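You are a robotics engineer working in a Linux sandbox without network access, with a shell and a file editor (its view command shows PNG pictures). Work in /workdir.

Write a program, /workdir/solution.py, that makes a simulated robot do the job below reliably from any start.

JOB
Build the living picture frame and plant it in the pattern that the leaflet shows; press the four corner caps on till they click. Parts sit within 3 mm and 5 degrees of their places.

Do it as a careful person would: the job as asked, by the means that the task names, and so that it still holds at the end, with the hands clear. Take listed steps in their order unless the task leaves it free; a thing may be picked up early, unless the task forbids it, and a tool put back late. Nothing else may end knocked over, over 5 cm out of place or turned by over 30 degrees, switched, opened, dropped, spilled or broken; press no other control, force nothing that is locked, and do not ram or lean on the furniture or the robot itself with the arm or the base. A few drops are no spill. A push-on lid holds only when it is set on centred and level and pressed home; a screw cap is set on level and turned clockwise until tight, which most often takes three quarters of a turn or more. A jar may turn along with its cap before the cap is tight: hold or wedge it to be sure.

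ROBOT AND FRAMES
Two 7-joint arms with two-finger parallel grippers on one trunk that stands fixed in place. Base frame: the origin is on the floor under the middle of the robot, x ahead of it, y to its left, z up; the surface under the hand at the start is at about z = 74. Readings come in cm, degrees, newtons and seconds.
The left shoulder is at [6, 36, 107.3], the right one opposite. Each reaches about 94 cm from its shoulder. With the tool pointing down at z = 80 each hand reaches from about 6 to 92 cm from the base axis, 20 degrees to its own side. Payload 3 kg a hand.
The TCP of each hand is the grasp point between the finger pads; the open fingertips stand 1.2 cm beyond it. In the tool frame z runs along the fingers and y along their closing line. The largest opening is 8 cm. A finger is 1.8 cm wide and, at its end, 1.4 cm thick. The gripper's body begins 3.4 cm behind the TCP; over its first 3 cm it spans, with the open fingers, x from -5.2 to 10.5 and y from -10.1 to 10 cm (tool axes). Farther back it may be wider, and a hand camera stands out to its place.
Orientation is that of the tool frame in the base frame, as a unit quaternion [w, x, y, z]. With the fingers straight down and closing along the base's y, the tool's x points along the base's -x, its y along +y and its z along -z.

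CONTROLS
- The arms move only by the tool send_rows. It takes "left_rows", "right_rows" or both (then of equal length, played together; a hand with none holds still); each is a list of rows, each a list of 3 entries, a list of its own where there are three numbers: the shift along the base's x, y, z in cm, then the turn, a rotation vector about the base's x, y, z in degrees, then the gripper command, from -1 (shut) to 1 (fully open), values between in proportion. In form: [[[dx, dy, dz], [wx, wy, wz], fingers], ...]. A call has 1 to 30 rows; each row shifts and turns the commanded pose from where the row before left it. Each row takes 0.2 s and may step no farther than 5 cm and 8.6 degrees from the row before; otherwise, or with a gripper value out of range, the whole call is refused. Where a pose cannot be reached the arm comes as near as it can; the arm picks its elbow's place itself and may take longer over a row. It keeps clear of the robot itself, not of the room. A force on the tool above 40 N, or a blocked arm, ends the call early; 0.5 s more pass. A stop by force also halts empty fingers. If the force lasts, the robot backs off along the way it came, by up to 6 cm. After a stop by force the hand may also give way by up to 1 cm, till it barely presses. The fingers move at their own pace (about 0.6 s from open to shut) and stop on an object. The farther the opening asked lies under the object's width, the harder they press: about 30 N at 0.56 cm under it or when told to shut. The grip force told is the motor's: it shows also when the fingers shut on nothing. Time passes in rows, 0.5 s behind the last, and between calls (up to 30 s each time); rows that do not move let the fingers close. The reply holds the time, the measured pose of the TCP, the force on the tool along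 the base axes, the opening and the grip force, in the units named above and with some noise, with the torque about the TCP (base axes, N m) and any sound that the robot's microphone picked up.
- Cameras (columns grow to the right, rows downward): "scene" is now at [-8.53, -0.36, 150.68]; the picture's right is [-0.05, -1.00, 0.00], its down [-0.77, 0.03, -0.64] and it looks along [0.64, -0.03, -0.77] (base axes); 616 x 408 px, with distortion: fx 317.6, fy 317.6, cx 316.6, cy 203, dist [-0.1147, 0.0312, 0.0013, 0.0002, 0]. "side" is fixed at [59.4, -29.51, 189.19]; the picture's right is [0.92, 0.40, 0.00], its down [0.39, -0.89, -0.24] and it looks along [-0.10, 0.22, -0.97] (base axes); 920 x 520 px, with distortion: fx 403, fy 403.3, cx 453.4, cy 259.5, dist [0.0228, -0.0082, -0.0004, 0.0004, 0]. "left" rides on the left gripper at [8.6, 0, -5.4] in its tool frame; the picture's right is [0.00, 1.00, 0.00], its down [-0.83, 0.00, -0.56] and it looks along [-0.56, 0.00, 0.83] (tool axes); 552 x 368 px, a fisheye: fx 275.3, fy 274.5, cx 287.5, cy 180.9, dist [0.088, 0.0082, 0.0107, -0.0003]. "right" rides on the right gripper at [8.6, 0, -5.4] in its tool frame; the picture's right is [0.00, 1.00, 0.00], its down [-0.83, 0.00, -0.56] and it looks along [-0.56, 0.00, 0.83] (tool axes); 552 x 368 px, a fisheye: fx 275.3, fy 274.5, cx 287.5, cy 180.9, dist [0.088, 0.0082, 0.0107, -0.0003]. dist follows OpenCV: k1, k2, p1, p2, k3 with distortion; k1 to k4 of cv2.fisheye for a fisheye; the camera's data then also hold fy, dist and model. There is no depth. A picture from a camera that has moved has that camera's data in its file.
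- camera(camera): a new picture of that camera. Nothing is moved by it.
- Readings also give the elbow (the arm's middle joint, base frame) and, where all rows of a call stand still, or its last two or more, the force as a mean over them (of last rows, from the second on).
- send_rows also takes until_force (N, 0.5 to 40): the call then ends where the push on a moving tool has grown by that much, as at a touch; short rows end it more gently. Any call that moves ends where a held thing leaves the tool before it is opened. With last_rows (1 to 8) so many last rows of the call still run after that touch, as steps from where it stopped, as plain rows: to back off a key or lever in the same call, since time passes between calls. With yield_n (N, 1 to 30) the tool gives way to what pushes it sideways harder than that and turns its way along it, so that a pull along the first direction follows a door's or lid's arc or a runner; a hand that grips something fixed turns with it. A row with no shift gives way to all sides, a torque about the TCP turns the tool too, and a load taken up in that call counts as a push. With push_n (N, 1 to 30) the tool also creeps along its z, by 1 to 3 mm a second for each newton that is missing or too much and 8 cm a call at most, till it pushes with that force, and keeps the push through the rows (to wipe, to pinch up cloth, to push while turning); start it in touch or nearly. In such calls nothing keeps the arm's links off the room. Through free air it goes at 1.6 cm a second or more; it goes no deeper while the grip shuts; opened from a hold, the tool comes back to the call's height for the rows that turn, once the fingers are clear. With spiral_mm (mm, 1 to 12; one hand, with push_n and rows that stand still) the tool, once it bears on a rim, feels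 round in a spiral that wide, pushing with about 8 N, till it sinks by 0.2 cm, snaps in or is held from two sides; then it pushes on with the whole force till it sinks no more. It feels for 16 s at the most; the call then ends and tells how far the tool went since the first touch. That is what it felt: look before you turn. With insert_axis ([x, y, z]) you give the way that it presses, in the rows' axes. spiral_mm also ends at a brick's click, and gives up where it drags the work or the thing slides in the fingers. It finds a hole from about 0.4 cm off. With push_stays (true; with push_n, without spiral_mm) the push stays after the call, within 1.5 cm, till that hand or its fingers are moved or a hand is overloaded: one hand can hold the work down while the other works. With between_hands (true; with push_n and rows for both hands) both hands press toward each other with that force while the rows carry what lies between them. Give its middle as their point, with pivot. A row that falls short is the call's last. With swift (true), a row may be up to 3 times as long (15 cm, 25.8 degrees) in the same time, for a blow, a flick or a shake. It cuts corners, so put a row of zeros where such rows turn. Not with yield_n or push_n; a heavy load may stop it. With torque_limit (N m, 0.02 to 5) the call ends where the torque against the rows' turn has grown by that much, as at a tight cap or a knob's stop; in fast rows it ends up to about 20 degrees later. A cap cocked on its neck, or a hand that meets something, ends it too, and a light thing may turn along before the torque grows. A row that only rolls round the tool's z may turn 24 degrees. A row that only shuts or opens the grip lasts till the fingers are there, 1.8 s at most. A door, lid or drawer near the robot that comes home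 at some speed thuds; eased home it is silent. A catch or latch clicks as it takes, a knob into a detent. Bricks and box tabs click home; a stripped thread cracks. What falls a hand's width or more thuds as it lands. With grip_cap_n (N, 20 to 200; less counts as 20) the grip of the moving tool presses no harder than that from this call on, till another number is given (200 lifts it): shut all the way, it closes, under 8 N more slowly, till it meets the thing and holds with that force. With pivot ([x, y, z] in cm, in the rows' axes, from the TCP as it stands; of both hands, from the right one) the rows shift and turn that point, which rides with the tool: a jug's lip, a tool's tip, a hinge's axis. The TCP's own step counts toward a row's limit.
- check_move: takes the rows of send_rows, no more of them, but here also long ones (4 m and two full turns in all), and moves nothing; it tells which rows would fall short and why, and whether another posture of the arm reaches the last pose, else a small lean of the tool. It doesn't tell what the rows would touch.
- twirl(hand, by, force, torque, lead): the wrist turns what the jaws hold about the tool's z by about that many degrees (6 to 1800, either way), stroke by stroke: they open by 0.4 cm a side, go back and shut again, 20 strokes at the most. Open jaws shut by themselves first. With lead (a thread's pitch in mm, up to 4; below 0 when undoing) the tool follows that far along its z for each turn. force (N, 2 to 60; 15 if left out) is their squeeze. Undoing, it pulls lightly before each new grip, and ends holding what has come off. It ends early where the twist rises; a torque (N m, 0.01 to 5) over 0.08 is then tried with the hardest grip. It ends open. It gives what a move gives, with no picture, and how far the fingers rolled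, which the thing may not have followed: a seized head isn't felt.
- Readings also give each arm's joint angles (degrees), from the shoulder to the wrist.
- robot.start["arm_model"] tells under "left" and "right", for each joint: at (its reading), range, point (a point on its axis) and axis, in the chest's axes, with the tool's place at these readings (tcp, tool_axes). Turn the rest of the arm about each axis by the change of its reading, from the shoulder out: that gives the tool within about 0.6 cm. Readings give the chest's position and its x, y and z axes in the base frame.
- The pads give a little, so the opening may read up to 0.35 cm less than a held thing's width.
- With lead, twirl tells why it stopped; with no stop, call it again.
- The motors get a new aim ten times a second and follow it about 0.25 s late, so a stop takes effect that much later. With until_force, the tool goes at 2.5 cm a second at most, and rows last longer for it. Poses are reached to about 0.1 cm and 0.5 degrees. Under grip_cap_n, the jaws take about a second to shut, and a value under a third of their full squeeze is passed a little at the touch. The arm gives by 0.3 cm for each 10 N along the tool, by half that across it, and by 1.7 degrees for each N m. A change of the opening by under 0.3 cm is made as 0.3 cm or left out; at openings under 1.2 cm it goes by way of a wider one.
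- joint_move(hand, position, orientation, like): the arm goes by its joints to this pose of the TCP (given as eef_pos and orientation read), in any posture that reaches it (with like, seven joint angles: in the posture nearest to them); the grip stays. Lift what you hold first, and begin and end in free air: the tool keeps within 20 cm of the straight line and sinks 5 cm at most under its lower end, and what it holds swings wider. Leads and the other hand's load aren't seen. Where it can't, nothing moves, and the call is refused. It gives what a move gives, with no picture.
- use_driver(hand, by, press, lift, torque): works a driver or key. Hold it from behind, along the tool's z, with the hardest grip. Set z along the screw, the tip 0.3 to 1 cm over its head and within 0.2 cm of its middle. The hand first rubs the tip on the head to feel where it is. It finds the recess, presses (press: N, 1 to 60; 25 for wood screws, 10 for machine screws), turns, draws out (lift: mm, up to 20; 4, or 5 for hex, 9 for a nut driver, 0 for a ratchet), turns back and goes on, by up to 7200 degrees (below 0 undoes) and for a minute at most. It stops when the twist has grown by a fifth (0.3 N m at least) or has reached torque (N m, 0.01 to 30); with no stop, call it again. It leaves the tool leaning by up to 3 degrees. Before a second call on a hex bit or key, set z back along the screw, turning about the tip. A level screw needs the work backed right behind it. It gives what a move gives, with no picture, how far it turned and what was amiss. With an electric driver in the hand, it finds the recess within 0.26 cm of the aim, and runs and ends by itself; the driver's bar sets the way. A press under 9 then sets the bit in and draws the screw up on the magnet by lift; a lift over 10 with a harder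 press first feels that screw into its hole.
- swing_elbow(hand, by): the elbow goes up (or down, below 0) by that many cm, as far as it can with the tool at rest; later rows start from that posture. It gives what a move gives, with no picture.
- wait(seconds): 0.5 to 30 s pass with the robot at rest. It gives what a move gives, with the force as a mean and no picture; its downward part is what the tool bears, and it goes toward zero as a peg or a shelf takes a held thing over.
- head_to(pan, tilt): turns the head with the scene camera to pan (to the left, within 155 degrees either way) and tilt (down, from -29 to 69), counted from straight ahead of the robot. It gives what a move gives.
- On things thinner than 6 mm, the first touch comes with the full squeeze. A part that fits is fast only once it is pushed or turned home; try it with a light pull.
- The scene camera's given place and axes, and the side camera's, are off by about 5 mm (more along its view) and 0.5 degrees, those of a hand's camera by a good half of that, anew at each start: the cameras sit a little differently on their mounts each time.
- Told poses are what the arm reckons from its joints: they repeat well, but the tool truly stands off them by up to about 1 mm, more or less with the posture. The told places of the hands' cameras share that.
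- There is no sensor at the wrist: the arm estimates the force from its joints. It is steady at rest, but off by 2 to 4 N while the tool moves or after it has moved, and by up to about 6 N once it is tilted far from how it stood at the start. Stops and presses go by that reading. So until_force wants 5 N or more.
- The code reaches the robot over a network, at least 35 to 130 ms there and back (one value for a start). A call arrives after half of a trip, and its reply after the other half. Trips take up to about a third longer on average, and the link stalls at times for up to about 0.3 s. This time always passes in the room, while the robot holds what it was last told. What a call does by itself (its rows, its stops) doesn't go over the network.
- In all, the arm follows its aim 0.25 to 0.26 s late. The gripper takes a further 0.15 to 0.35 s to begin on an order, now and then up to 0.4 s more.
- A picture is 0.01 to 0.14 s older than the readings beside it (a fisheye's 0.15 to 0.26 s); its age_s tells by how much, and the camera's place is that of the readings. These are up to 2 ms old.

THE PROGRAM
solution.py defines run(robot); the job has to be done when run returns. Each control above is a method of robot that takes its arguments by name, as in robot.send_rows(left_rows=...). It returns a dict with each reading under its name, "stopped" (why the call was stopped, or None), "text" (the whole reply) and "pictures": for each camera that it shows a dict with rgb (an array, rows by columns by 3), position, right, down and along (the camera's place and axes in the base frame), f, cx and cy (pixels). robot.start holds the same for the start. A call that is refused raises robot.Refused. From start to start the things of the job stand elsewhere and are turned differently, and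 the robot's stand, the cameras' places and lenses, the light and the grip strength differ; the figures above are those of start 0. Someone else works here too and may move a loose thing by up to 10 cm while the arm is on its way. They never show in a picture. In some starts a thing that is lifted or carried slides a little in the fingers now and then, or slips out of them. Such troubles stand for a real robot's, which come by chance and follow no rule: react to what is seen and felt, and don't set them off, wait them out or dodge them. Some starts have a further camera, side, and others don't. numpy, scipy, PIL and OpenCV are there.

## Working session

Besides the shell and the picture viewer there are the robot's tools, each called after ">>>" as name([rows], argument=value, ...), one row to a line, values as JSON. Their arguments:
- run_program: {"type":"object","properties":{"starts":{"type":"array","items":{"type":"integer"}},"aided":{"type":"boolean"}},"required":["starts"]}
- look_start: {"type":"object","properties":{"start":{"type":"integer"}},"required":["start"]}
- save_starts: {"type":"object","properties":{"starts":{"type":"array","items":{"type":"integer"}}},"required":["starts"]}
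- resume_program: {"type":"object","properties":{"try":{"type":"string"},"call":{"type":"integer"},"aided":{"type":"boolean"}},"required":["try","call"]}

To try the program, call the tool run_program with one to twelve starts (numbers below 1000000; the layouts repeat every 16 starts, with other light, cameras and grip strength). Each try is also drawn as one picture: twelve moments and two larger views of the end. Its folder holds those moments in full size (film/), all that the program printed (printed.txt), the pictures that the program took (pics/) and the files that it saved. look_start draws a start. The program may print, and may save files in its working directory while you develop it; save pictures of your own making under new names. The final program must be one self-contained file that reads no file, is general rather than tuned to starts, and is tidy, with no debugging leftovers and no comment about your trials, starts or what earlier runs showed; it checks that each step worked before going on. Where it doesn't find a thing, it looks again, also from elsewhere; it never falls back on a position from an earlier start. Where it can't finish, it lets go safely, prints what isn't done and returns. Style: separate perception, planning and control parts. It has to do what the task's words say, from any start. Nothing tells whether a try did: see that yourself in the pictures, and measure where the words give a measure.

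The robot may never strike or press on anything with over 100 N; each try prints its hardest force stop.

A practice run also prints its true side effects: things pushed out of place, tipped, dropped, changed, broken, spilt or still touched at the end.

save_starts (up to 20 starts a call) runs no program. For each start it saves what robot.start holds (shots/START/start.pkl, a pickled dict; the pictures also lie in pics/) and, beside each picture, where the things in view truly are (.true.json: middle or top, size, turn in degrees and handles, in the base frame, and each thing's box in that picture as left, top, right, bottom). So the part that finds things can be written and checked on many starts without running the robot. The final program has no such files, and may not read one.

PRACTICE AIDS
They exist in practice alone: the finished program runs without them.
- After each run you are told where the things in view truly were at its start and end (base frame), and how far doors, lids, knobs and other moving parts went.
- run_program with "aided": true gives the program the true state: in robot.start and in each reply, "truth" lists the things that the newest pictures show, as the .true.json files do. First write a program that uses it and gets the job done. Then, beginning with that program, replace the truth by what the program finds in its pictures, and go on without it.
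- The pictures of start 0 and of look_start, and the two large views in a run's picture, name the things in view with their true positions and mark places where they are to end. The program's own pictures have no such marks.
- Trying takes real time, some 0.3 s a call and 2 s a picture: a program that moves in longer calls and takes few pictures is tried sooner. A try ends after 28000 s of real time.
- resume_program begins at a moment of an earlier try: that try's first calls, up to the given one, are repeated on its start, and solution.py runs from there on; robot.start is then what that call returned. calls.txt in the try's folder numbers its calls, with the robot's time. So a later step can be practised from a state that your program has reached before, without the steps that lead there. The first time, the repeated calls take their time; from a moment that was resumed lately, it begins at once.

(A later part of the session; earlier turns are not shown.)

>>> run_program(starts=[55,44,155,107,79,32], aided=true)

```text
start 55: the program ran to its end; ended at 1008 s after 702 calls; force stops 0; side effects: none; picture: runs/031_start55/film.png
truly, at the start (base frame, cm): long frame side middle [65.0, -29.0, 76.9], turned 0.0 degrees; short frame side middle [71.5, -40.0, 76.9], turned 0.0 degrees; long frame side middle [65.0, -34.5, 76.9], turned 0.0 degrees; short frame side middle [71.5, -45.2, 76.9], turned 0.0 degrees; long divider middle [51.5, -9.5, 76.8], turned -90.0 degrees; short divider middle [54.5, -41.0, 76.6], turned 0.0 degrees; short divider middle [54.5, -45.5, 76.6], turned 0.0 degrees; short divider middle [54.5, -50.0, 76.6], turned 0.0 degrees; purple echeveria plug middle [78.0, 34.0, 77.8], turned -4.0 degrees; blue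 echeveria plug middle [50.4, 31.7, 77.8], turned -173.0 degrees; golden sedum plug middle [82.1, 24.8, 77.9], turned 81.0 degrees; houseleek plug middle [67.5, 10.3, 77.8], turned 102.0 degrees; houseleek plug middle [69.9, 29.9, 77.8], turned -5.0 degrees; golden sedum plug middle [56.5, 21.2, 77.9], turned -90.0 degrees; blue echeveria plug middle [59.1, 33.2, 77.8], turned -142.0 degrees; purple echeveria plug middle [75.8, 11.2, 77.8], turned 47.0 degrees
truly, at the end (base frame, cm): long frame side middle [65.0, -29.0, 76.9], turned 0.0 degrees; short frame side middle [71.5, -40.0, 76.9], turned 0.0 degrees; long frame side middle [65.0, -34.5, 76.9], turned 0.0 degrees; short frame side middle [71.5, -45.2, 76.9], turned 0.0 degrees; long divider middle [51.5, -9.5, 76.8], turned -90.0 degrees; short divider middle [54.5, -41.0, 76.6], turned 0.0 degrees; short divider middle [54.5, -45.5, 76.6], turned 0.0 degrees; short divider middle [54.5, -50.0, 76.6], turned 0.0 degrees; purple echeveria plug middle [78.0, 34.0, 77.8], turned -4.0 degrees; blue echeveria plug middle [59.3, 7.6, 77.8], turned 180.0 degrees; golden sedum plug middle [80.8, 22.2, 77.9], turned 81.0 degrees; houseleek plug middle [67.5, 10.5, 77.8], turned 102.0 degrees; houseleek plug middle [69.8, 30.0, 77.8], turned -3.0 degrees; golden sedum plug middle [56.5, 21.3, 77.9], turned -90.0 degrees; blue echeveria plug middle [59.1, 33.2, 77.8], turned -142.0 degrees; purple echeveria plug middle [75.8, 11.3, 77.8], turned 47.0 degrees

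start 44: the program ran to its end; ended at 890 s after 589 calls; force stops 0; side effects: none; picture: runs/031_start44/film.png
truly, at the start (base frame, cm): long frame side middle [65.0, -24.0, 76.9], turned 0.0 degrees; short frame side middle [71.5, -35.0, 76.9], turned 0.0 degrees; long frame side middle [65.0, -29.5, 76.9], turned 0.0 degrees; short frame side middle [71.5, -40.2, 76.9], turned 0.0 degrees; long divider middle [51.5, -4.5, 76.8], turned -90.0 degrees; short divider middle [54.5, -36.0, 76.6], turned 0.0 degrees; short divider middle [54.5, -40.5, 76.6], turned 0.0 degrees; short divider middle [54.5, -45.0, 76.6], turned 0.0 degrees; purple echeveria plug middle [69.8, 17.3, 77.8], turned -91.0 degrees; blue echeveria plug middle [53.0, 35.0, 77.8], turned -120.0 degrees; golden sedum plug middle [82.8, 27.6, 77.9], turned 65.0 degrees; houseleek plug middle [56.5, 17.4, 77.8], turned -90.0 degrees; houseleek plug middle [71.9, 37.5, 77.8], turned 98.0 degrees; golden sedum plug middle [77.5, 13.6, 77.9], turned -76.0 degrees; blue echeveria plug middle [66.0, 26.2, 77.8], turned -90.0 degrees; purple echeveria plug middle [74.3, 25.7, 77.8], turned -151.0 degrees
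truly, at the end (base frame, cm): long frame side middle [65.0, -24.0, 76.9], turned 0.0 degrees; short frame side middle [71.5, -35.0, 76.9], turned 0.0 degrees; long frame side middle [65.0, -29.5, 76.9], turned 0.0 degrees; short frame side middle [71.5, -40.2, 76.9], turned 0.0 degrees; long divider middle [51.5, -4.5, 76.8], turned -90.0 degrees; short divider middle [54.5, -36.0, 76.6], turned 0.0 degrees; short divider middle [54.5, -40.5, 76.6], turned 0.0 degrees; short divider middle [54.5, -45.0, 76.6], turned 0.0 degrees; purple echeveria plug middle [70.0, 17.6, 77.8], turned -92.0 degrees; blue echeveria plug middle [53.0, 35.0, 77.8], turned -120.0 degrees; golden sedum plug middle [82.4, 29.8, 77.9], turned 75.0 degrees; houseleek plug middle [56.5, 17.7, 77.8], turned -90.0 degrees; houseleek plug middle [71.9, 37.5, 77.8], turned 98.0 degrees; golden sedum plug middle [77.0, 19.9, 77.9], turned -75.0 degrees; blue echeveria plug middle [65.9, 26.2, 77.8], turned -91.0 degrees; purple echeveria plug middle [68.9, -5.8, 78.4], turned 180.0 degrees

start 155: the program ran to its end; ended at 975 s after 668 calls; force stops 0; side effects: none; picture: runs/031_start155/film.png
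truly, at the start (base frame, cm): long frame side middle [55.0, -19.0, 76.9], turned 0.0 degrees; short frame side middle [61.5, -30.0, 76.9], turned 0.0 degrees; long frame side middle [55.0, -24.5, 76.9], turned 0.0 degrees; short frame side middle [61.5, -35.2, 76.9], turned 0.0 degrees; long divider middle [41.5, 0.5, 76.8], turned -90.0 degrees; short divider middle [44.5, -31.0, 76.6], turned 0.0 degrees; short divider middle [44.5, -35.5, 76.6], turned 0.0 degrees; short divider middle [44.5, -40.0, 76.6], turned 0.0 degrees; purple echeveria plug middle [62.9, 18.4, 77.8], turned 163.0 degrees; blue echeveria plug middle [48.5, 43.2, 77.8], turned 100.0 degrees; golden sedum plug middle [73.0, 39.0, 77.9], turned 92.0 degrees; houseleek plug middle [46.5, 22.4, 77.8], turned -90.0 degrees; houseleek plug middle [40.2, 39.8, 77.8], turned -9.0 degrees; golden sedum plug middle [64.5, 40.2, 77.9], turned -178.0 degrees; blue echeveria plug middle [55.4, 47.0, 77.4], turned -177.0 degrees; purple echeveria plug middle [71.6, 27.9, 77.8], turned 176.0 degrees
truly, at the end (base frame, cm): long frame side middle [55.0, -19.0, 76.9], turned 0.0 degrees; short frame side middle [61.5, -30.0, 76.9], turned 0.0 degrees; long frame side middle [55.0, -24.5, 76.9], turned 0.0 degrees; short frame side middle [61.5, -35.2, 76.9], turned 0.0 degrees; long divider middle [41.5, 0.5, 76.8], turned -90.0 degrees; short divider middle [44.5, -31.0, 76.6], turned 0.0 degrees; short divider middle [44.5, -35.5, 76.6], turned 0.0 degrees; short divider middle [44.5, -40.0, 76.6], turned 0.0 degrees; purple echeveria plug middle [63.1, 18.4, 77.8], turned 164.0 degrees; blue echeveria plug middle [48.5, 43.2, 77.8], turned 100.0 degrees; golden sedum plug middle [73.0, 38.9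, 77.9], turned 93.0 degrees; houseleek plug middle [57.3, 0.9, 79.0], turned -87.0 degrees; houseleek plug middle [40.9, 39.0, 77.8], turned -11.0 degrees; golden sedum plug middle [61.4, 24.0, 77.2], turned 158.0 degrees; blue echeveria plug middle [55.4, 47.0, 77.4], turned -177.0 degrees; purple echeveria plug middle [71.6, 27.9, 77.8], turned 176.0 degrees

start 107: the program ran to its end; ended at 988 s after 691 calls; force stops 0; side effects: none; picture: runs/031_start107/film.png
truly, at the start (base frame, cm): long frame side middle [55.0, -19.0, 76.9], turned 0.0 degrees; short frame side middle [61.5, -30.0, 76.9], turned 0.0 degrees; long frame side middle [55.0, -24.5, 76.9], turned 0.0 degrees; short frame side middle [61.5, -35.2, 76.9], turned 0.0 degrees; long divider middle [41.5, 0.5, 76.8], turned -90.0 degrees; short divider middle [44.5, -31.0, 76.6], turned 0.0 degrees; short divider middle [44.5, -35.5, 76.6], turned 0.0 degrees; short divider middle [44.5, -40.0, 76.6], turned 0.0 degrees; purple echeveria plug middle [62.9, 18.4, 77.8], turned 163.0 degrees; blue echeveria plug middle [48.5, 43.2, 77.8], turned 100.0 degrees; golden sedum plug middle [73.0, 39.0, 77.9], turned 92.0 degrees; houseleek plug middle [46.5, 22.4, 77.8], turned -90.0 degrees; houseleek plug middle [40.2, 39.8, 77.8], turned -9.0 degrees; golden sedum plug middle [64.5, 40.2, 77.9], turned -178.0 degrees; blue echeveria plug middle [55.4, 47.0, 77.4], turned -177.0 degrees; purple echeveria plug middle [71.6, 27.9, 77.8], turned 176.0 degrees
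truly, at the end (base frame, cm): long frame side middle [55.0, -19.0, 76.9], turned 0.0 degrees; short frame side middle [61.5, -30.0, 76.9], turned 0.0 degrees; long frame side middle [55.0, -24.5, 76.9], turned 0.0 degrees; short frame side middle [61.5, -35.2, 76.9], turned 0.0 degrees; long divider middle [41.5, 0.5, 76.8], turned -90.0 degrees; short divider middle [44.5, -31.0, 76.6], turned 0.0 degrees; short divider middle [44.5, -35.5, 76.6], turned 0.0 degrees; short divider middle [44.5, -40.0, 76.6], turned 0.0 degrees; purple echeveria plug middle [62.7, 18.6, 77.8], turned 162.0 degrees; blue echeveria plug middle [48.5, 43.2, 77.8], turned 100.0 degrees; golden sedum plug middle [73.0, 39.1, 77.9], turned 91.0 degrees; houseleek plug middle [46.2, 22.3, 77.8], turned -89.0 degrees; houseleek plug middle [40.2, 39.9, 77.8], turned -10.0 degrees; golden sedum plug middle [64.3, 40.2, 77.9], turned -179.0 degrees; blue echeveria plug middle [55.4, 47.0, 77.4], turned -177.0 degrees; purple echeveria plug middle [71.5, 28.1, 77.8], turned 175.0 degrees

start 79: the program ran to its end; ended at 884 s after 608 calls; force stops 0; side effects: none; picture: runs/031_start79/film.png
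truly, at the start (base frame, cm): long frame side middle [70.0, -29.0, 76.9], turned 0.0 degrees; short frame side middle [88.7, -40.5, 76.9], turned 8.0 degrees; long frame side middle [70.0, -34.5, 76.9], turned 0.0 degrees; short frame side middle [88.3, -54.1, 76.9], turned -94.0 degrees; long divider middle [56.5, -9.5, 76.8], turned -90.0 degrees; short divider middle [59.5, -41.0, 76.6], turned 0.0 degrees; short divider middle [59.5, -45.5, 76.6], turned 0.0 degrees; short divider middle [59.5, -50.0, 76.6], turned 0.0 degrees; purple echeveria plug middle [87.0, 34.6, 77.8], turned -47.0 degrees; blue echeveria plug middle [53.3, 36.9, 77.5], turned 106.0 degrees; golden sedum plug middle [84.4, 20.8, 77.9], turned 0.0 degrees; houseleek plug middle [61.5, 12.4, 77.8], turned -90.0 degrees; houseleek plug middle [70.5, 34.0, 77.8], turned -136.0 degrees; golden sedum plug middle [81.5, 13.0, 77.9], turned 159.0 degrees; blue echeveria plug middle [72.8, 25.6, 77.8], turned 106.0 degrees; purple echeveria plug middle [83.1, 27.5, 77.8], turned 5.0 degrees
truly, at the end (base frame, cm): long frame side middle [70.0, -29.0, 76.9], turned 0.0 degrees; short frame side middle [88.7, -40.5, 76.9], turned 8.0 degrees; long frame side middle [70.0, -34.5, 76.9], turned 0.0 degrees; short frame side middle [88.3, -54.1, 76.9], turned -94.0 degrees; long divider middle [56.5, -9.5, 76.8], turned -90.0 degrees; short divider middle [59.5, -41.0, 76.6], turned 0.0 degrees; short divider middle [59.5, -45.5, 76.6], turned 0.0 degrees; short divider middle [59.5, -50.0, 76.6], turned 0.0 degrees; purple echeveria plug middle [87.0, 34.6, 77.8], turned -47.0 degrees; blue echeveria plug middle [53.3, 36.9, 77.5], turned 106.0 degrees; golden sedum plug middle [84.5, 20.8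, 77.9], turned 1.0 degrees; houseleek plug middle [61.4, 12.4, 77.8], turned -88.0 degrees; houseleek plug middle [70.4, 34.0, 77.8], turned -135.0 degrees; golden sedum plug middle [81.3, 13.0, 77.9], turned 160.0 degrees; blue echeveria plug middle [73.0, 25.5, 77.8], turned 107.0 degrees; purple echeveria plug middle [82.9, 27.6, 77.8], turned 3.0 degrees

start 32: the program ran to its end; ended at 972 s after 661 calls; force stops 0; side effects: none; picture: runs/031_start32/film.png
truly, at the start (base frame, cm): long frame side middle [55.0, -24.0, 76.9], turned 0.0 degrees; short frame side middle [75.6, -44.7, 76.9], turned 178.0 degrees; long frame side middle [55.0, -29.5, 76.9], turned 0.0 degrees; short frame side middle [61.5, -40.2, 76.9], turned 0.0 degrees; long divider middle [41.5, -4.5, 76.8], turned -90.0 degrees; short divider middle [44.5, -36.0, 76.6], turned 0.0 degrees; short divider middle [44.5, -40.5, 76.6], turned 0.0 degrees; short divider middle [44.5, -45.0, 76.6], turned 0.0 degrees; purple echeveria plug middle [56.4, 15.6, 77.8], turned 93.0 degrees; blue echeveria plug middle [41.2, 38.5, 77.8], turned 105.0 degrees; golden sedum plug middle [65.8, 14.0, 77.9], turned 136.0 degrees; houseleek plug middle [46.5, 17.4, 77.8], turned -90.0 degrees; houseleek plug middle [48.9, 36.6, 77.8], turned 134.0 degrees; golden sedum plug middle [46.5, 26.2, 77.9], turned -90.0 degrees; blue echeveria plug middle [67.9, 25.2, 77.8], turned -173.0 degrees; purple echeveria plug middle [70.2, 35.8, 77.8], turned 38.0 degrees
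truly, at the end (base frame, cm): long frame side middle [55.0, -24.0, 76.9], turned 0.0 degrees; short frame side middle [75.6, -44.7, 76.9], turned 178.0 degrees; long frame side middle [55.0, -29.5, 76.9], turned 0.0 degrees; short frame side middle [61.5, -40.2, 76.9], turned 0.0 degrees; long divider middle [41.5, -4.5, 76.8], turned -90.0 degrees; short divider middle [44.5, -36.0, 76.6], turned 0.0 degrees; short divider middle [44.5, -40.5, 76.6], turned 0.0 degrees; short divider middle [44.5, -45.0, 76.6], turned 0.0 degrees; purple echeveria plug middle [56.2, 15.7, 77.8], turned 91.0 degrees; blue echeveria plug middle [41.2, 38.5, 77.8], turned 105.0 degrees; golden sedum plug middle [63.2, 14.0, 77.9], turned 146.0 degrees; houseleek plug middle [58.0, -4.1, 78.4], turned -88.0 degrees; houseleek plug middle [48.9, 36.6, 77.8], turned 134.0 degrees; golden sedum plug middle [46.5, 26.3, 77.9], turned -88.0 degrees; blue echeveria plug middle [67.8, 25.2, 77.8], turned -173.0 degrees; purple echeveria plug middle [70.3, 36.0, 77.8], turned 38.0 degrees
```

```bash
cd /workdir; ls; ls dev src runs; wc -l src/*.py
```

```text
dev
pics
runs
shots
solution.py
src
start0
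dev:
anom.py
b1.py
b2.py
ba2.pkl
ba_cam.pkl
ba_tool.pkl
blk.py
build.py
c1.py
c2.py
c3.py
c4.py
cal.pkl
chk1.py
chk2.py
chk3.py
chk4.py
chk5.py
chk6.py
cmd.py
cmd2.py
colours.pkl
e1.py
ed.py
elb.py
env.py
ex1.py
ex2.py
ex3.py
ex4.py
ex5.py
ex6.py
ex7.py
ex8.py
exlib.py
fk.py
h1.py
h2.py
h3.py
h4.py
h5.py
judge.py
k1.py
k2.py
k3.py
k4.py
k5.py
l1.pkl
l1.py
l2.py
lg.py
lint.py
m1.py
m2.py
meas.py
mont.py
p1.py
p2.py
p3.py
p4.py
p5.py
p6.py
p7.py
p8.py
p9.py
pe2.py
plugerr.py
plughist.py
pv.py
r1.py
r2.py
r3.py
r4.py
r5.py
r6.py
replay.py
slides.py
slips.py
src_1030
src_1200
sv.py
t1.py
t10.py
t11.py
t12.py
t13.py
t14.py
t15.py
t2.py
t3.py
t4.py
t5.py
t6.py
t7.py
t8.py
t9.py
tr.sh
trace.py
x1.py

runs:
002_start1
007_start0
008_start17
008_start18
008_start19
008_start20
008_start21
008_start25
008_start27
008_start30
008_start31
009_start0
010_start0
010_start1
010_start10
010_start4
010_start7
010_start8
011_start0
011_start1
011_start10
011_start12
011_start4
011_start7
013_start15
013_start2
013_start3
014_start3
015_start0
015_start14
015_start15
015_start3
015_start9
016_start14
017_start14
018_start0
019_start0
020_start37
020_start38
020_start41
020_start45
020_start46
020_start47
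021_start46
022_start35
022_start39
022_start41
022_start42
022_start44
022_start46
023_start32
023_start33
023_start34
023_start36
023_start41
023_start44
027_start103
027_start107
027_start152
027_start155
027_start41
027_start44
028_start51
028_start53
028_start54
028_start57
028_start58
028_start61
028_start62
028_start63
029_start41
029_start48
029_start49
029_start50
029_start52
029_start55
029_start73
029_start79
030_start48
030_start55
031_start107
031_start155
031_start32
031_start44
031_start55
031_start79

src:
10_geometry.py
20_kit.py
30_views.py
35_fit.py
40_bench.py
45_find.py
50_scene.py
60_plan.py
70_control.py
75_skills.py
80_job.py
   176 src/10_geometry.py
   191 src/20_kit.py
   150 src/30_views.py
   158 src/35_fit.py
   150 src/40_bench.py
   191 src/45_find.py
   262 src/50_scene.py
   452 src/60_plan.py
   167 src/70_control.py
   299 src/75_skills.py
   212 src/80_job.py
  2408 total
```

```bash
cd /workdir; cat src/10_geometry.py src/20_kit.py
```

```text
"""Builds the living picture frame and plants it in the pattern of the leaflet.

The file has five parts: geometry, the kit's models, perception, planning and
control; the job itself comes last. Lengths are in cm, angles in degrees, and a
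pose is a 4 x 4 matrix in the robot's base frame unless it says otherwise.
"""
import itertools
from collections import Counter
from contextlib import suppress
from dataclasses import dataclass, field
from functools import cache, cached_property

import cv2
import numpy as np
from scipy.optimize import linear_sum_assignment
from scipy.spatial.transform import Rotation

# ======================================================================
# Geometry
# ======================================================================

X, Y, Z = np.eye(3)


def unit(vectors):
    return vectors / np.maximum(np.linalg.norm(vectors, axis=-1, keepdims=True), 1e-9)


def make_pose(axes=np.eye(3), place=(0.0, 0.0, 0.0)):
    pose = np.zeros(np.shape(axes)[:-2] + (4, 4))
    pose[..., :3, :3], pose[..., :3, 3], pose[..., 3, 3] = axes, place, 1.0
    return pose


def shift(*place):
    return make_pose(place=np.ravel(place))


def raised(poses, height):
    return shift(0, 0, height) @ poses


def turn(axis, degrees):
    vectors = unit(np.asarray(axis, float)) * np.asarray(degrees, float)[..., None]
    return make_pose(Rotation.from_rotvec(vectors, degrees=True).as_matrix())


def small_motion(steps):
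    """The pose for three shifts followed by a rotation vector."""
    steps = np.asarray(steps, float)
    return make_pose(Rotation.from_rotvec(steps[..., 3:], degrees=True).as_matrix(), steps[..., :3])


def rotation_vector(pose):
    return Rotation.from_matrix(pose[..., :3, :3]).as_rotvec(degrees=True)


def inverse(pose):
    return np.linalg.inv(pose)


def carry(pose, points):
    """The points as the pose, or each of several poses, places them."""
    if pose.ndim == 2:
        return points @ pose[:3, :3].T + pose[:3, 3]
    return points @ pose[:, :3, :3].transpose(0, 2, 1) + pose[:, None, :3, 3]


def angle_between(a, b):
    return np.degrees(np.arccos(np.clip(np.sum(unit(a) * unit(b), axis=-1), -1.0, 1.0)))


def swing(source, target):
    """The least turn that takes one direction into another."""
    axis = np.cross(source, target)
    return turn(axis if np.linalg.norm(axis) > 1e-6 else X, angle_between(source, target))


def turned_in_place(pose, rotation):
    return make_pose(rotation[..., :3, :3] @ pose[..., :3, :3], pose[..., :3, 3])


def distance(a, b):
    return float(np.linalg.norm(a[:3, 3] - b[:3, 3]))


def small_size(motion):
    """One measure for a small motion, in which 10 degrees count as much as 1 cm."""
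    return float(np.linalg.norm(motion[:3, 3]) + np.linalg.norm(rotation_vector(motion)) / 10)


class Boxes:
    """A set of oriented boxes, the stand-in for anything solid."""

    def __init__(self, poses=(), halves=()):
        self.poses = np.reshape(np.asarray(poses, float), (-1, 4, 4))
        self.halves = np.reshape(np.asarray(halves, float), (-1, 3))

    @classmethod
    def spanning(cls, *spans):
        """Boxes along the axes, each given as (x0, x1, y0, y1, z0, z1)."""
        spans = np.reshape(spans, (-1, 3, 2))
        return cls([shift(span.mean(1)) for span in spans], np.abs(np.diff(spans)) / 2)

    @classmethod
    def union(cls, sets):
        return sum(sets, cls())

    def __add__(self, other):
        return Boxes(np.concatenate([self.poses, other.poses]), np.concatenate([self.halves, other.halves]))

    def moved(self, pose):
        return Boxes(pose @ self.poses, self.halves)

    def grown(self, margin):
        return Boxes(self.poses, np.maximum(self.halves + margin, 0.01))

    def near(self, point, radius):
        keep = np.linalg.norm(np.maximum(np.abs(self.local(point[None])[:, 0]) - self.halves, 0), axis=1) < radius
        return Boxes(self.poses[keep], self.halves[keep])

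    def local(self, points):
        """The points in every box's own frame: boxes x points x 3."""
        return (points[None] - self.poses[:, None, :3, 3]) @ self.poses[:, :3, :3]

    def corners(self):
        signs = np.array(list(itertools.product((-1, 1), repeat=3)))
        return carry(self.poses, signs * self.halves[:, None])

    def pieces(self, length):
        """The same solid, cut into boxes that are no longer than this."""
        poses, halves = [], []
        for pose, half in zip(self.poses, self.halves):
            counts = np.ceil(2 * half / length).astype(int)
            for index in np.ndindex(*counts):
                poses.append(pose @ shift((2 * np.array(index) + 1 - counts) * half / counts))
                halves.append(half / counts)
        return Boxes(poses, halves)

    def contain(self, points):
        inside = np.zeros(len(points), bool)
        for pose, half in zip(self.poses, self.halves):
            inside |= (np.abs((points - pose[:3, 3]) @ pose[:3, :3]) < half).all(1)
        return inside

    def hide(self, eye, points):
        """For each point, whether a box lies between it and the eye."""
        start = self.local(eye[None])
        ray = self.local(points) - start
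        ray[np.abs(ray) < 1e-9] = 1e-9
        middle, spread = -start / ray, self.halves[:, None] / np.abs(ray)
        enter, leave = (middle - spread).max(2), (middle + spread).min(2)
        return ((enter < leave) & (enter < 1) & (leave > 0)).any(0)

    def clearance(self, others, poses, enough=2.0):
        """The gap to the other boxes for each pose of these (below 0: they overlap)."""
        result = np.full(len(poses), enough)
        for own, half in zip(self.poses, self.halves):
            placed = poses @ own
            offsets = others.local(placed[:, :3, 3])
            apart = np.linalg.norm(np.maximum(np.abs(offsets) - others.halves[:, None], 0), axis=2)
            box, row = np.nonzero(apart < np.linalg.norm(half) + enough)
            axes = others.poses[box, :3, :3].transpose(0, 2, 1) @ placed[row, :3, :3]
            np.minimum.at(result, row, separation(others.halves[box], half, axes, offsets[box, row]))
        return result


def separation(half_a, half_b, axes, offset):
    """The widest gap along any separating axis; box b has these axes and this offset in box a's frame."""
    own = np.broadcast_to(np.eye(3), axes.shape)
    theirs = axes.transpose(0, 2, 1)
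    crossed = np.cross(own[:, :, None], theirs[:, None]).reshape(-1, 9, 3)
    tests = unit(np.concatenate([own, theirs, crossed], axis=1))
    gaps = np.abs(tests @ offset[:, :, None])[..., 0] - (np.abs(tests) @ half_a[:, :, None])[..., 0]
    gaps -= np.abs(tests @ axes) @ half_b
    return np.where(np.linalg.norm(tests, axis=2) > 0.5, gaps, -np.inf).max(1)
# ======================================================================
# The kit, the workplace and the hand
# ======================================================================

PIN_X, PIN_Y, PIN_HEIGHT = 6.4, 12.2, 4.95
BOARD_THICKNESS, GROOVE_DEPTH, FRAME_HEIGHT, CELL_PITCH = 1.2, 0.4, 4.0, 5.8
MAT_THICKNESS, WALL_GAP = 0.9, 14.7
LEAFLET_SIZE, LEAFLET_GAP, LEAFLET_LEAN = (42.0, 29.7), 15.3, 30.0


def outline_edges(rings, spacing):
    """Samples the edges of the solid that these closed rings span.

    Each row holds a point, the edge's direction and the normals of the two faces that meet there.
    """
    rings = np.asarray(rings, float)
    ahead = np.roll(rings, -1, axis=1)
    axis = unit(np.cross(rings[0], ahead[0]).sum(0))
    if axis @ (rings[-1] - rings[0]).mean(0) < 0:
        return outline_edges(rings[::-1], spacing)
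    walls = unit(np.cross(ahead[:-1] - rings[:-1] + ahead[1:] - rings[1:], rings[1:] - rings[:-1]))
    lid = np.broadcast_to(axis, walls[:1].shape)
    faces = np.concatenate([-lid, walls, lid])
    edges = [(rings, ahead, faces[:-1], faces[1:]), (rings[:-1], rings[1:], walls, np.roll(walls, 1, axis=1))]
    rows = []
    for group in edges:
        for start, end, first, second in zip(*(part.reshape(-1, 3) for part in group)):
            count = max(1, round(np.linalg.norm(end - start) / spacing))
            rows += [(start + (end - start) * (i + 0.5) / count, unit(end - start), first, second)
                     for i in range(count)]
    return np.array(rows)


def marking_edges(ring, normal, spacing):
    """Samples a closed line that lies in a face, such as the rim of a hole."""
    rows = []
    for start, end in zip(ring, np.roll(ring, -1, axis=0)):
        count = max(1, round(np.linalg.norm(end - start) / spacing))
        rows += [(start + (end - start) * (i + 0.5) / count, unit(end - start), normal, normal) for i in range(count)]
    return np.array(rows)


def circle(radius, x, y, z, count=16):
    angles = np.arange(count) * 2 * np.pi / count
    return np.stack([x + radius * np.cos(angles), y + radius * np.sin(angles), np.full(count, z)], axis=1)


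def rectangle(half_x, half_y, z):
    return np.array([(-half_x, -half_y, z), (half_x, -half_y, z), (half_x, half_y, z), (-half_x, half_y, z)])


def rounded_square(half, radius, z):
    angles = np.radians([quarter * 90 + step * 30 for quarter in range(4) for step in range(4)])
    centres = np.repeat([(1, 1), (-1, 1), (-1, -1), (1, -1)], 4, axis=0) * (half - radius)
    return np.c_[centres + radius * np.c_[np.cos(angles), np.sin(angles)], np.full(16, z)]


def round_block(radius, bottom, top):
    return Boxes.union(Boxes.spanning((-radius, radius, -0.55 * radius, 0.55 * radius, bottom, top)).moved(turn(Z, angle))
                       for angle in (0, 60, 120))


def slat_edges(half_profile, thickness, holes=()):
    """A slat along x, from the half of its side view at positive x, listed from the bottom up."""
    profile = list(half_profile) + [(-x, z) for x, z in reversed(half_profile)]
    rings = [[(x, y, z) for x, z in profile] for y in (-thickness / 2, thickness / 2)]
    rims = [marking_edges(circle(0.39, side * x, 0, z, 12), Z * facing, 1.0)
            for x, z, facing in holes for side in (-1, 1)]
    return np.concatenate([outline_edges(rings, 0.45), *rims])


@dataclass(eq=False)
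class Kind:
    """A sort of part. Its frame has x along its length and z up, as it sits in the finished picture."""
    name: str
    materials: tuple
    count: int
    edges: np.ndarray
    body: Boxes
    bites: tuple          # how far the fingertips may reach down it, the best first
    entry: float          # how far over its seat it may first touch something
    symmetry: int = 2
    rounding: float = 0.0
    taper: float = 0.0    # how far it may rock between the pads, because its sides slant
    crown: Boxes = field(default_factory=Boxes)
    bearing: Boxes = None  # where flat pads get a hold on it, if that is not all of its body

    @cached_property
    def solid(self):
        return self.body + self.crown

    @cached_property
    def half(self):
        return np.abs(self.edges[:, 0]).max((0,))

    @cached_property
    def core(self):
        """Boxes that lie inside the body and may hide its edges."""
        return self.body.grown(-0.13) if self.is_slat else Boxes()

    @property
    def is_slat(self):
        return self.symmetry == 2

    @cached_property
    def rests(self):
        """The ways in which the part may lie: upright, on its side and upside down."""
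        return np.array([turn(X, angle) for angle in (0, 90, 180)])

    def depth(self, poses):
        """How far the part's lowest point lies under its middle."""
        return -(poses[..., 2, :3] @ self.edges[::2, 0].T).min(-1)

    @cached_property
    def twins(self):
        """The turns that leave the part looking the same."""
        return np.array([turn(Z, 360 * k / self.symmetry) for k in range(self.symmetry)])


def notch(middle):
    return [(middle + 0.65, 1.9), (middle + 0.45, 1.7), (middle + 0.45, 0.2),
            (middle - 0.45, 0.2), (middle - 0.45, 1.7), (middle - 0.65, 1.9)]


CAP_PROFILE = ((0.88, -0.76), (0.88, 0.44), (0.65, 0.64), (0.25, 0.76))
PLUG_PROFILE = ((1.85, -1.5), (2.04, -1.32), (2.27, 1.26), (2.18, 1.5))
LONG_SIDE = Kind(
    "long side", ("red",), 2,
    slat_edges([(13.2, -2), (13.2, 0), (11.2, 0), (11.2, 2)], 2.0, [(PIN_Y, 0, 1), (PIN_Y, -2, -1)]),
    Boxes.spanning((-13.2, 13.2, -1, 1, -2, 0), (-11.2, 11.2, -1, 1, -2, 2)), (2.3, 1.7, 0.95), 4.95, rounding=0.1)
SHORT_SIDE = Kind(
    "short side", ("red",), 2,
    slat_edges([(5.4, -2), (5.4, 0), (7.4, 0), (7.4, 2)], 2.0, [(PIN_X, 2, 1), (PIN_X, 0, -1)]),
    Boxes.spanning((-7.4, 7.4, -1, 1, 0, 2), (-5.4, 5.4, -1, 1, -2, 2)), (2.3, 1.7, 0.95), 2.95, rounding=0.1)
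LONG_DIVIDER = Kind(
    "long divider", ("pale",), 1,
    slat_edges([(11.05, -1.9), (11.15, -1.8), (11.15, 1.65), (10.9, 1.9), *notch(CELL_PITCH), *notch(0)[:3]], 0.8),
    Boxes.spanning((-11.15, 11.15, -0.4, 0.4, -1.9, 0.2),
                   *[(side * a, side * b, -0.4, 0.4, -1.9, 1.9) for a, b in ((0.45, 5.35), (6.25, 11.15))
                     for side in (-1, 1)]), (2.2, 1.6, 0.65), 4.4)
SHORT_DIVIDER = Kind(
    "short divider", ("pale",), 3,
    slat_edges([(0.45, 0), (0.45, -1.5), (0.65, -1.7), (5.15, -1.7), (5.3, -1.55), (5.3, 1.45), (5.05, 1.7)], 0.8),
    Boxes.spanning((-5.3, 5.3, -0.4, 0.4, 0, 1.7),
                   *[(side * 0.45, side * 5.3, -0.4, 0.4, -1.7, 1.7) for side in (-1, 1)]), (2.0, 1.5, 0.65), 4.0)
CAP = Kind(
    "cap", ("brass", "gold"), 4,
    np.concatenate([outline_edges([circle(radius, 0, 0, z, 24) for radius, z in CAP_PROFILE], 0.25),
                    marking_edges(circle(0.33, 0, 0, -0.76, 12), -Z, 1.0)]),
    round_block(0.85, -0.74, 0.74), (1.2, 1.4, 0.95), 0.95, symmetry=24,
    bearing=Boxes.spanning((-0.12, 0.12, -0.9, 0.9, -0.76, 0.44), (-0.25, 0.25, -0.25, 0.25, -0.76, 0.76)))
PLUG = Kind(
    "plug", ("soil",), 8,
    np.concatenate([outline_edges([rounded_square(half, 0.6, z) for half, z in PLUG_PROFILE], 0.3),
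                    *[marking_edges(carry(side, np.array([(2.27, -1.6, 1.26), (2.27, 1.6, 1.26)])), side[:3, 0], 0.6)
                      for side in turn(Z, (0, 90, 180, 270))]]),
    Boxes.spanning((-2.22, 2.22, -1.85, 1.85, -1.45, 1.5), (-1.85, 1.85, -2.22, 2.22, -1.45, 1.5)),
    (0.9, 2.2), 4.0, symmetry=4, taper=3.5,
    crown=Boxes.spanning((-0.5, 0.5, -0.5, 0.5, 1.5, 2.5)) + round_block(1.85, 2.2, 3.4) + round_block(1.35, 3.0, 4.45))
KINDS = (LONG_SIDE, SHORT_SIDE, CAP, LONG_DIVIDER, SHORT_DIVIDER, PLUG)

# The board's frame lies in the middle of its top, with x towards the leaflet and y to the left.
PINS = [(x * PIN_X, y * PIN_Y) for x in (1, -1) for y in (1, -1)]
CELLS = [(x * CELL_PITCH, y * CELL_PITCH) for x in (0.5, -0.5) for y in (1.5, 0.5, -0.5, -1.5)]
BOARD = Kind(
    "base board", ("pale",), 1,
    np.concatenate([outline_edges([rectangle(7.4, 13.2, z) for z in (-BOARD_THICKNESS, 0)], 0.5),
                    marking_edges(rectangle(0.45, 11.2, 0), Z, 0.7)]),
    Boxes.spanning((-7.4, 7.4, -13.2, 13.2, -BOARD_THICKNESS, 0)), (), 0.0,
    crown=Boxes.spanning(*[(x - 0.3, x + 0.3, y - 0.3, y + 0.3, 0, PIN_HEIGHT) for x, y in PINS]))

# The hand in the tool's frame.
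FINGERTIP = 1.2
CAMERA_MOUNT = make_pose(np.array([(0, 1, 0), (-0.8274, 0, -0.5616), (-0.5616, 0, 0.8274)]).T, (8.6, 0, -5.4))
POINTING_DOWN = turn(Y, 180)
PALM = Boxes.spanning((-2.3, 2.3, -10.2, 10.2, -7.0, -3.4), (-3.2, 3.2, -10.4, 10.4, -11.5, -6.5),
                      (-5.2, -2.0, -1.9, 1.9, -8.1, -4.2))
CAMERA_BODY = Boxes.spanning((7.3, 11.3, -1.7, 1.7, -8.4, -4.6), (3.0, 8.0, -1.0, 1.0, -10.0, -6.3))
WRIST = Boxes.spanning((-6.5, 6.5, -8.5, 8.5, -15.0, -10.5), (-5.5, 5.5, -5.5, 5.5, -29.0, -15.0))


def fingers(opening):
    inner = opening / 2
    one = Boxes.spanning((-0.9, 0.9, inner, inner + 1.45, -0.8, FINGERTIP),
                         (-1.05, 1.05, inner + 1.0, inner + 2.65, -3.5, -2.3))
    one += Boxes([shift(0, inner + 1.56, -0.72) @ turn(X, 19.4)], [(0.95, 0.5, 1.85)])
    return one + one.moved(turn(Z, 180))


def hand_boxes(opening):
    return fingers(opening) + PALM + CAMERA_BODY + WRIST
```

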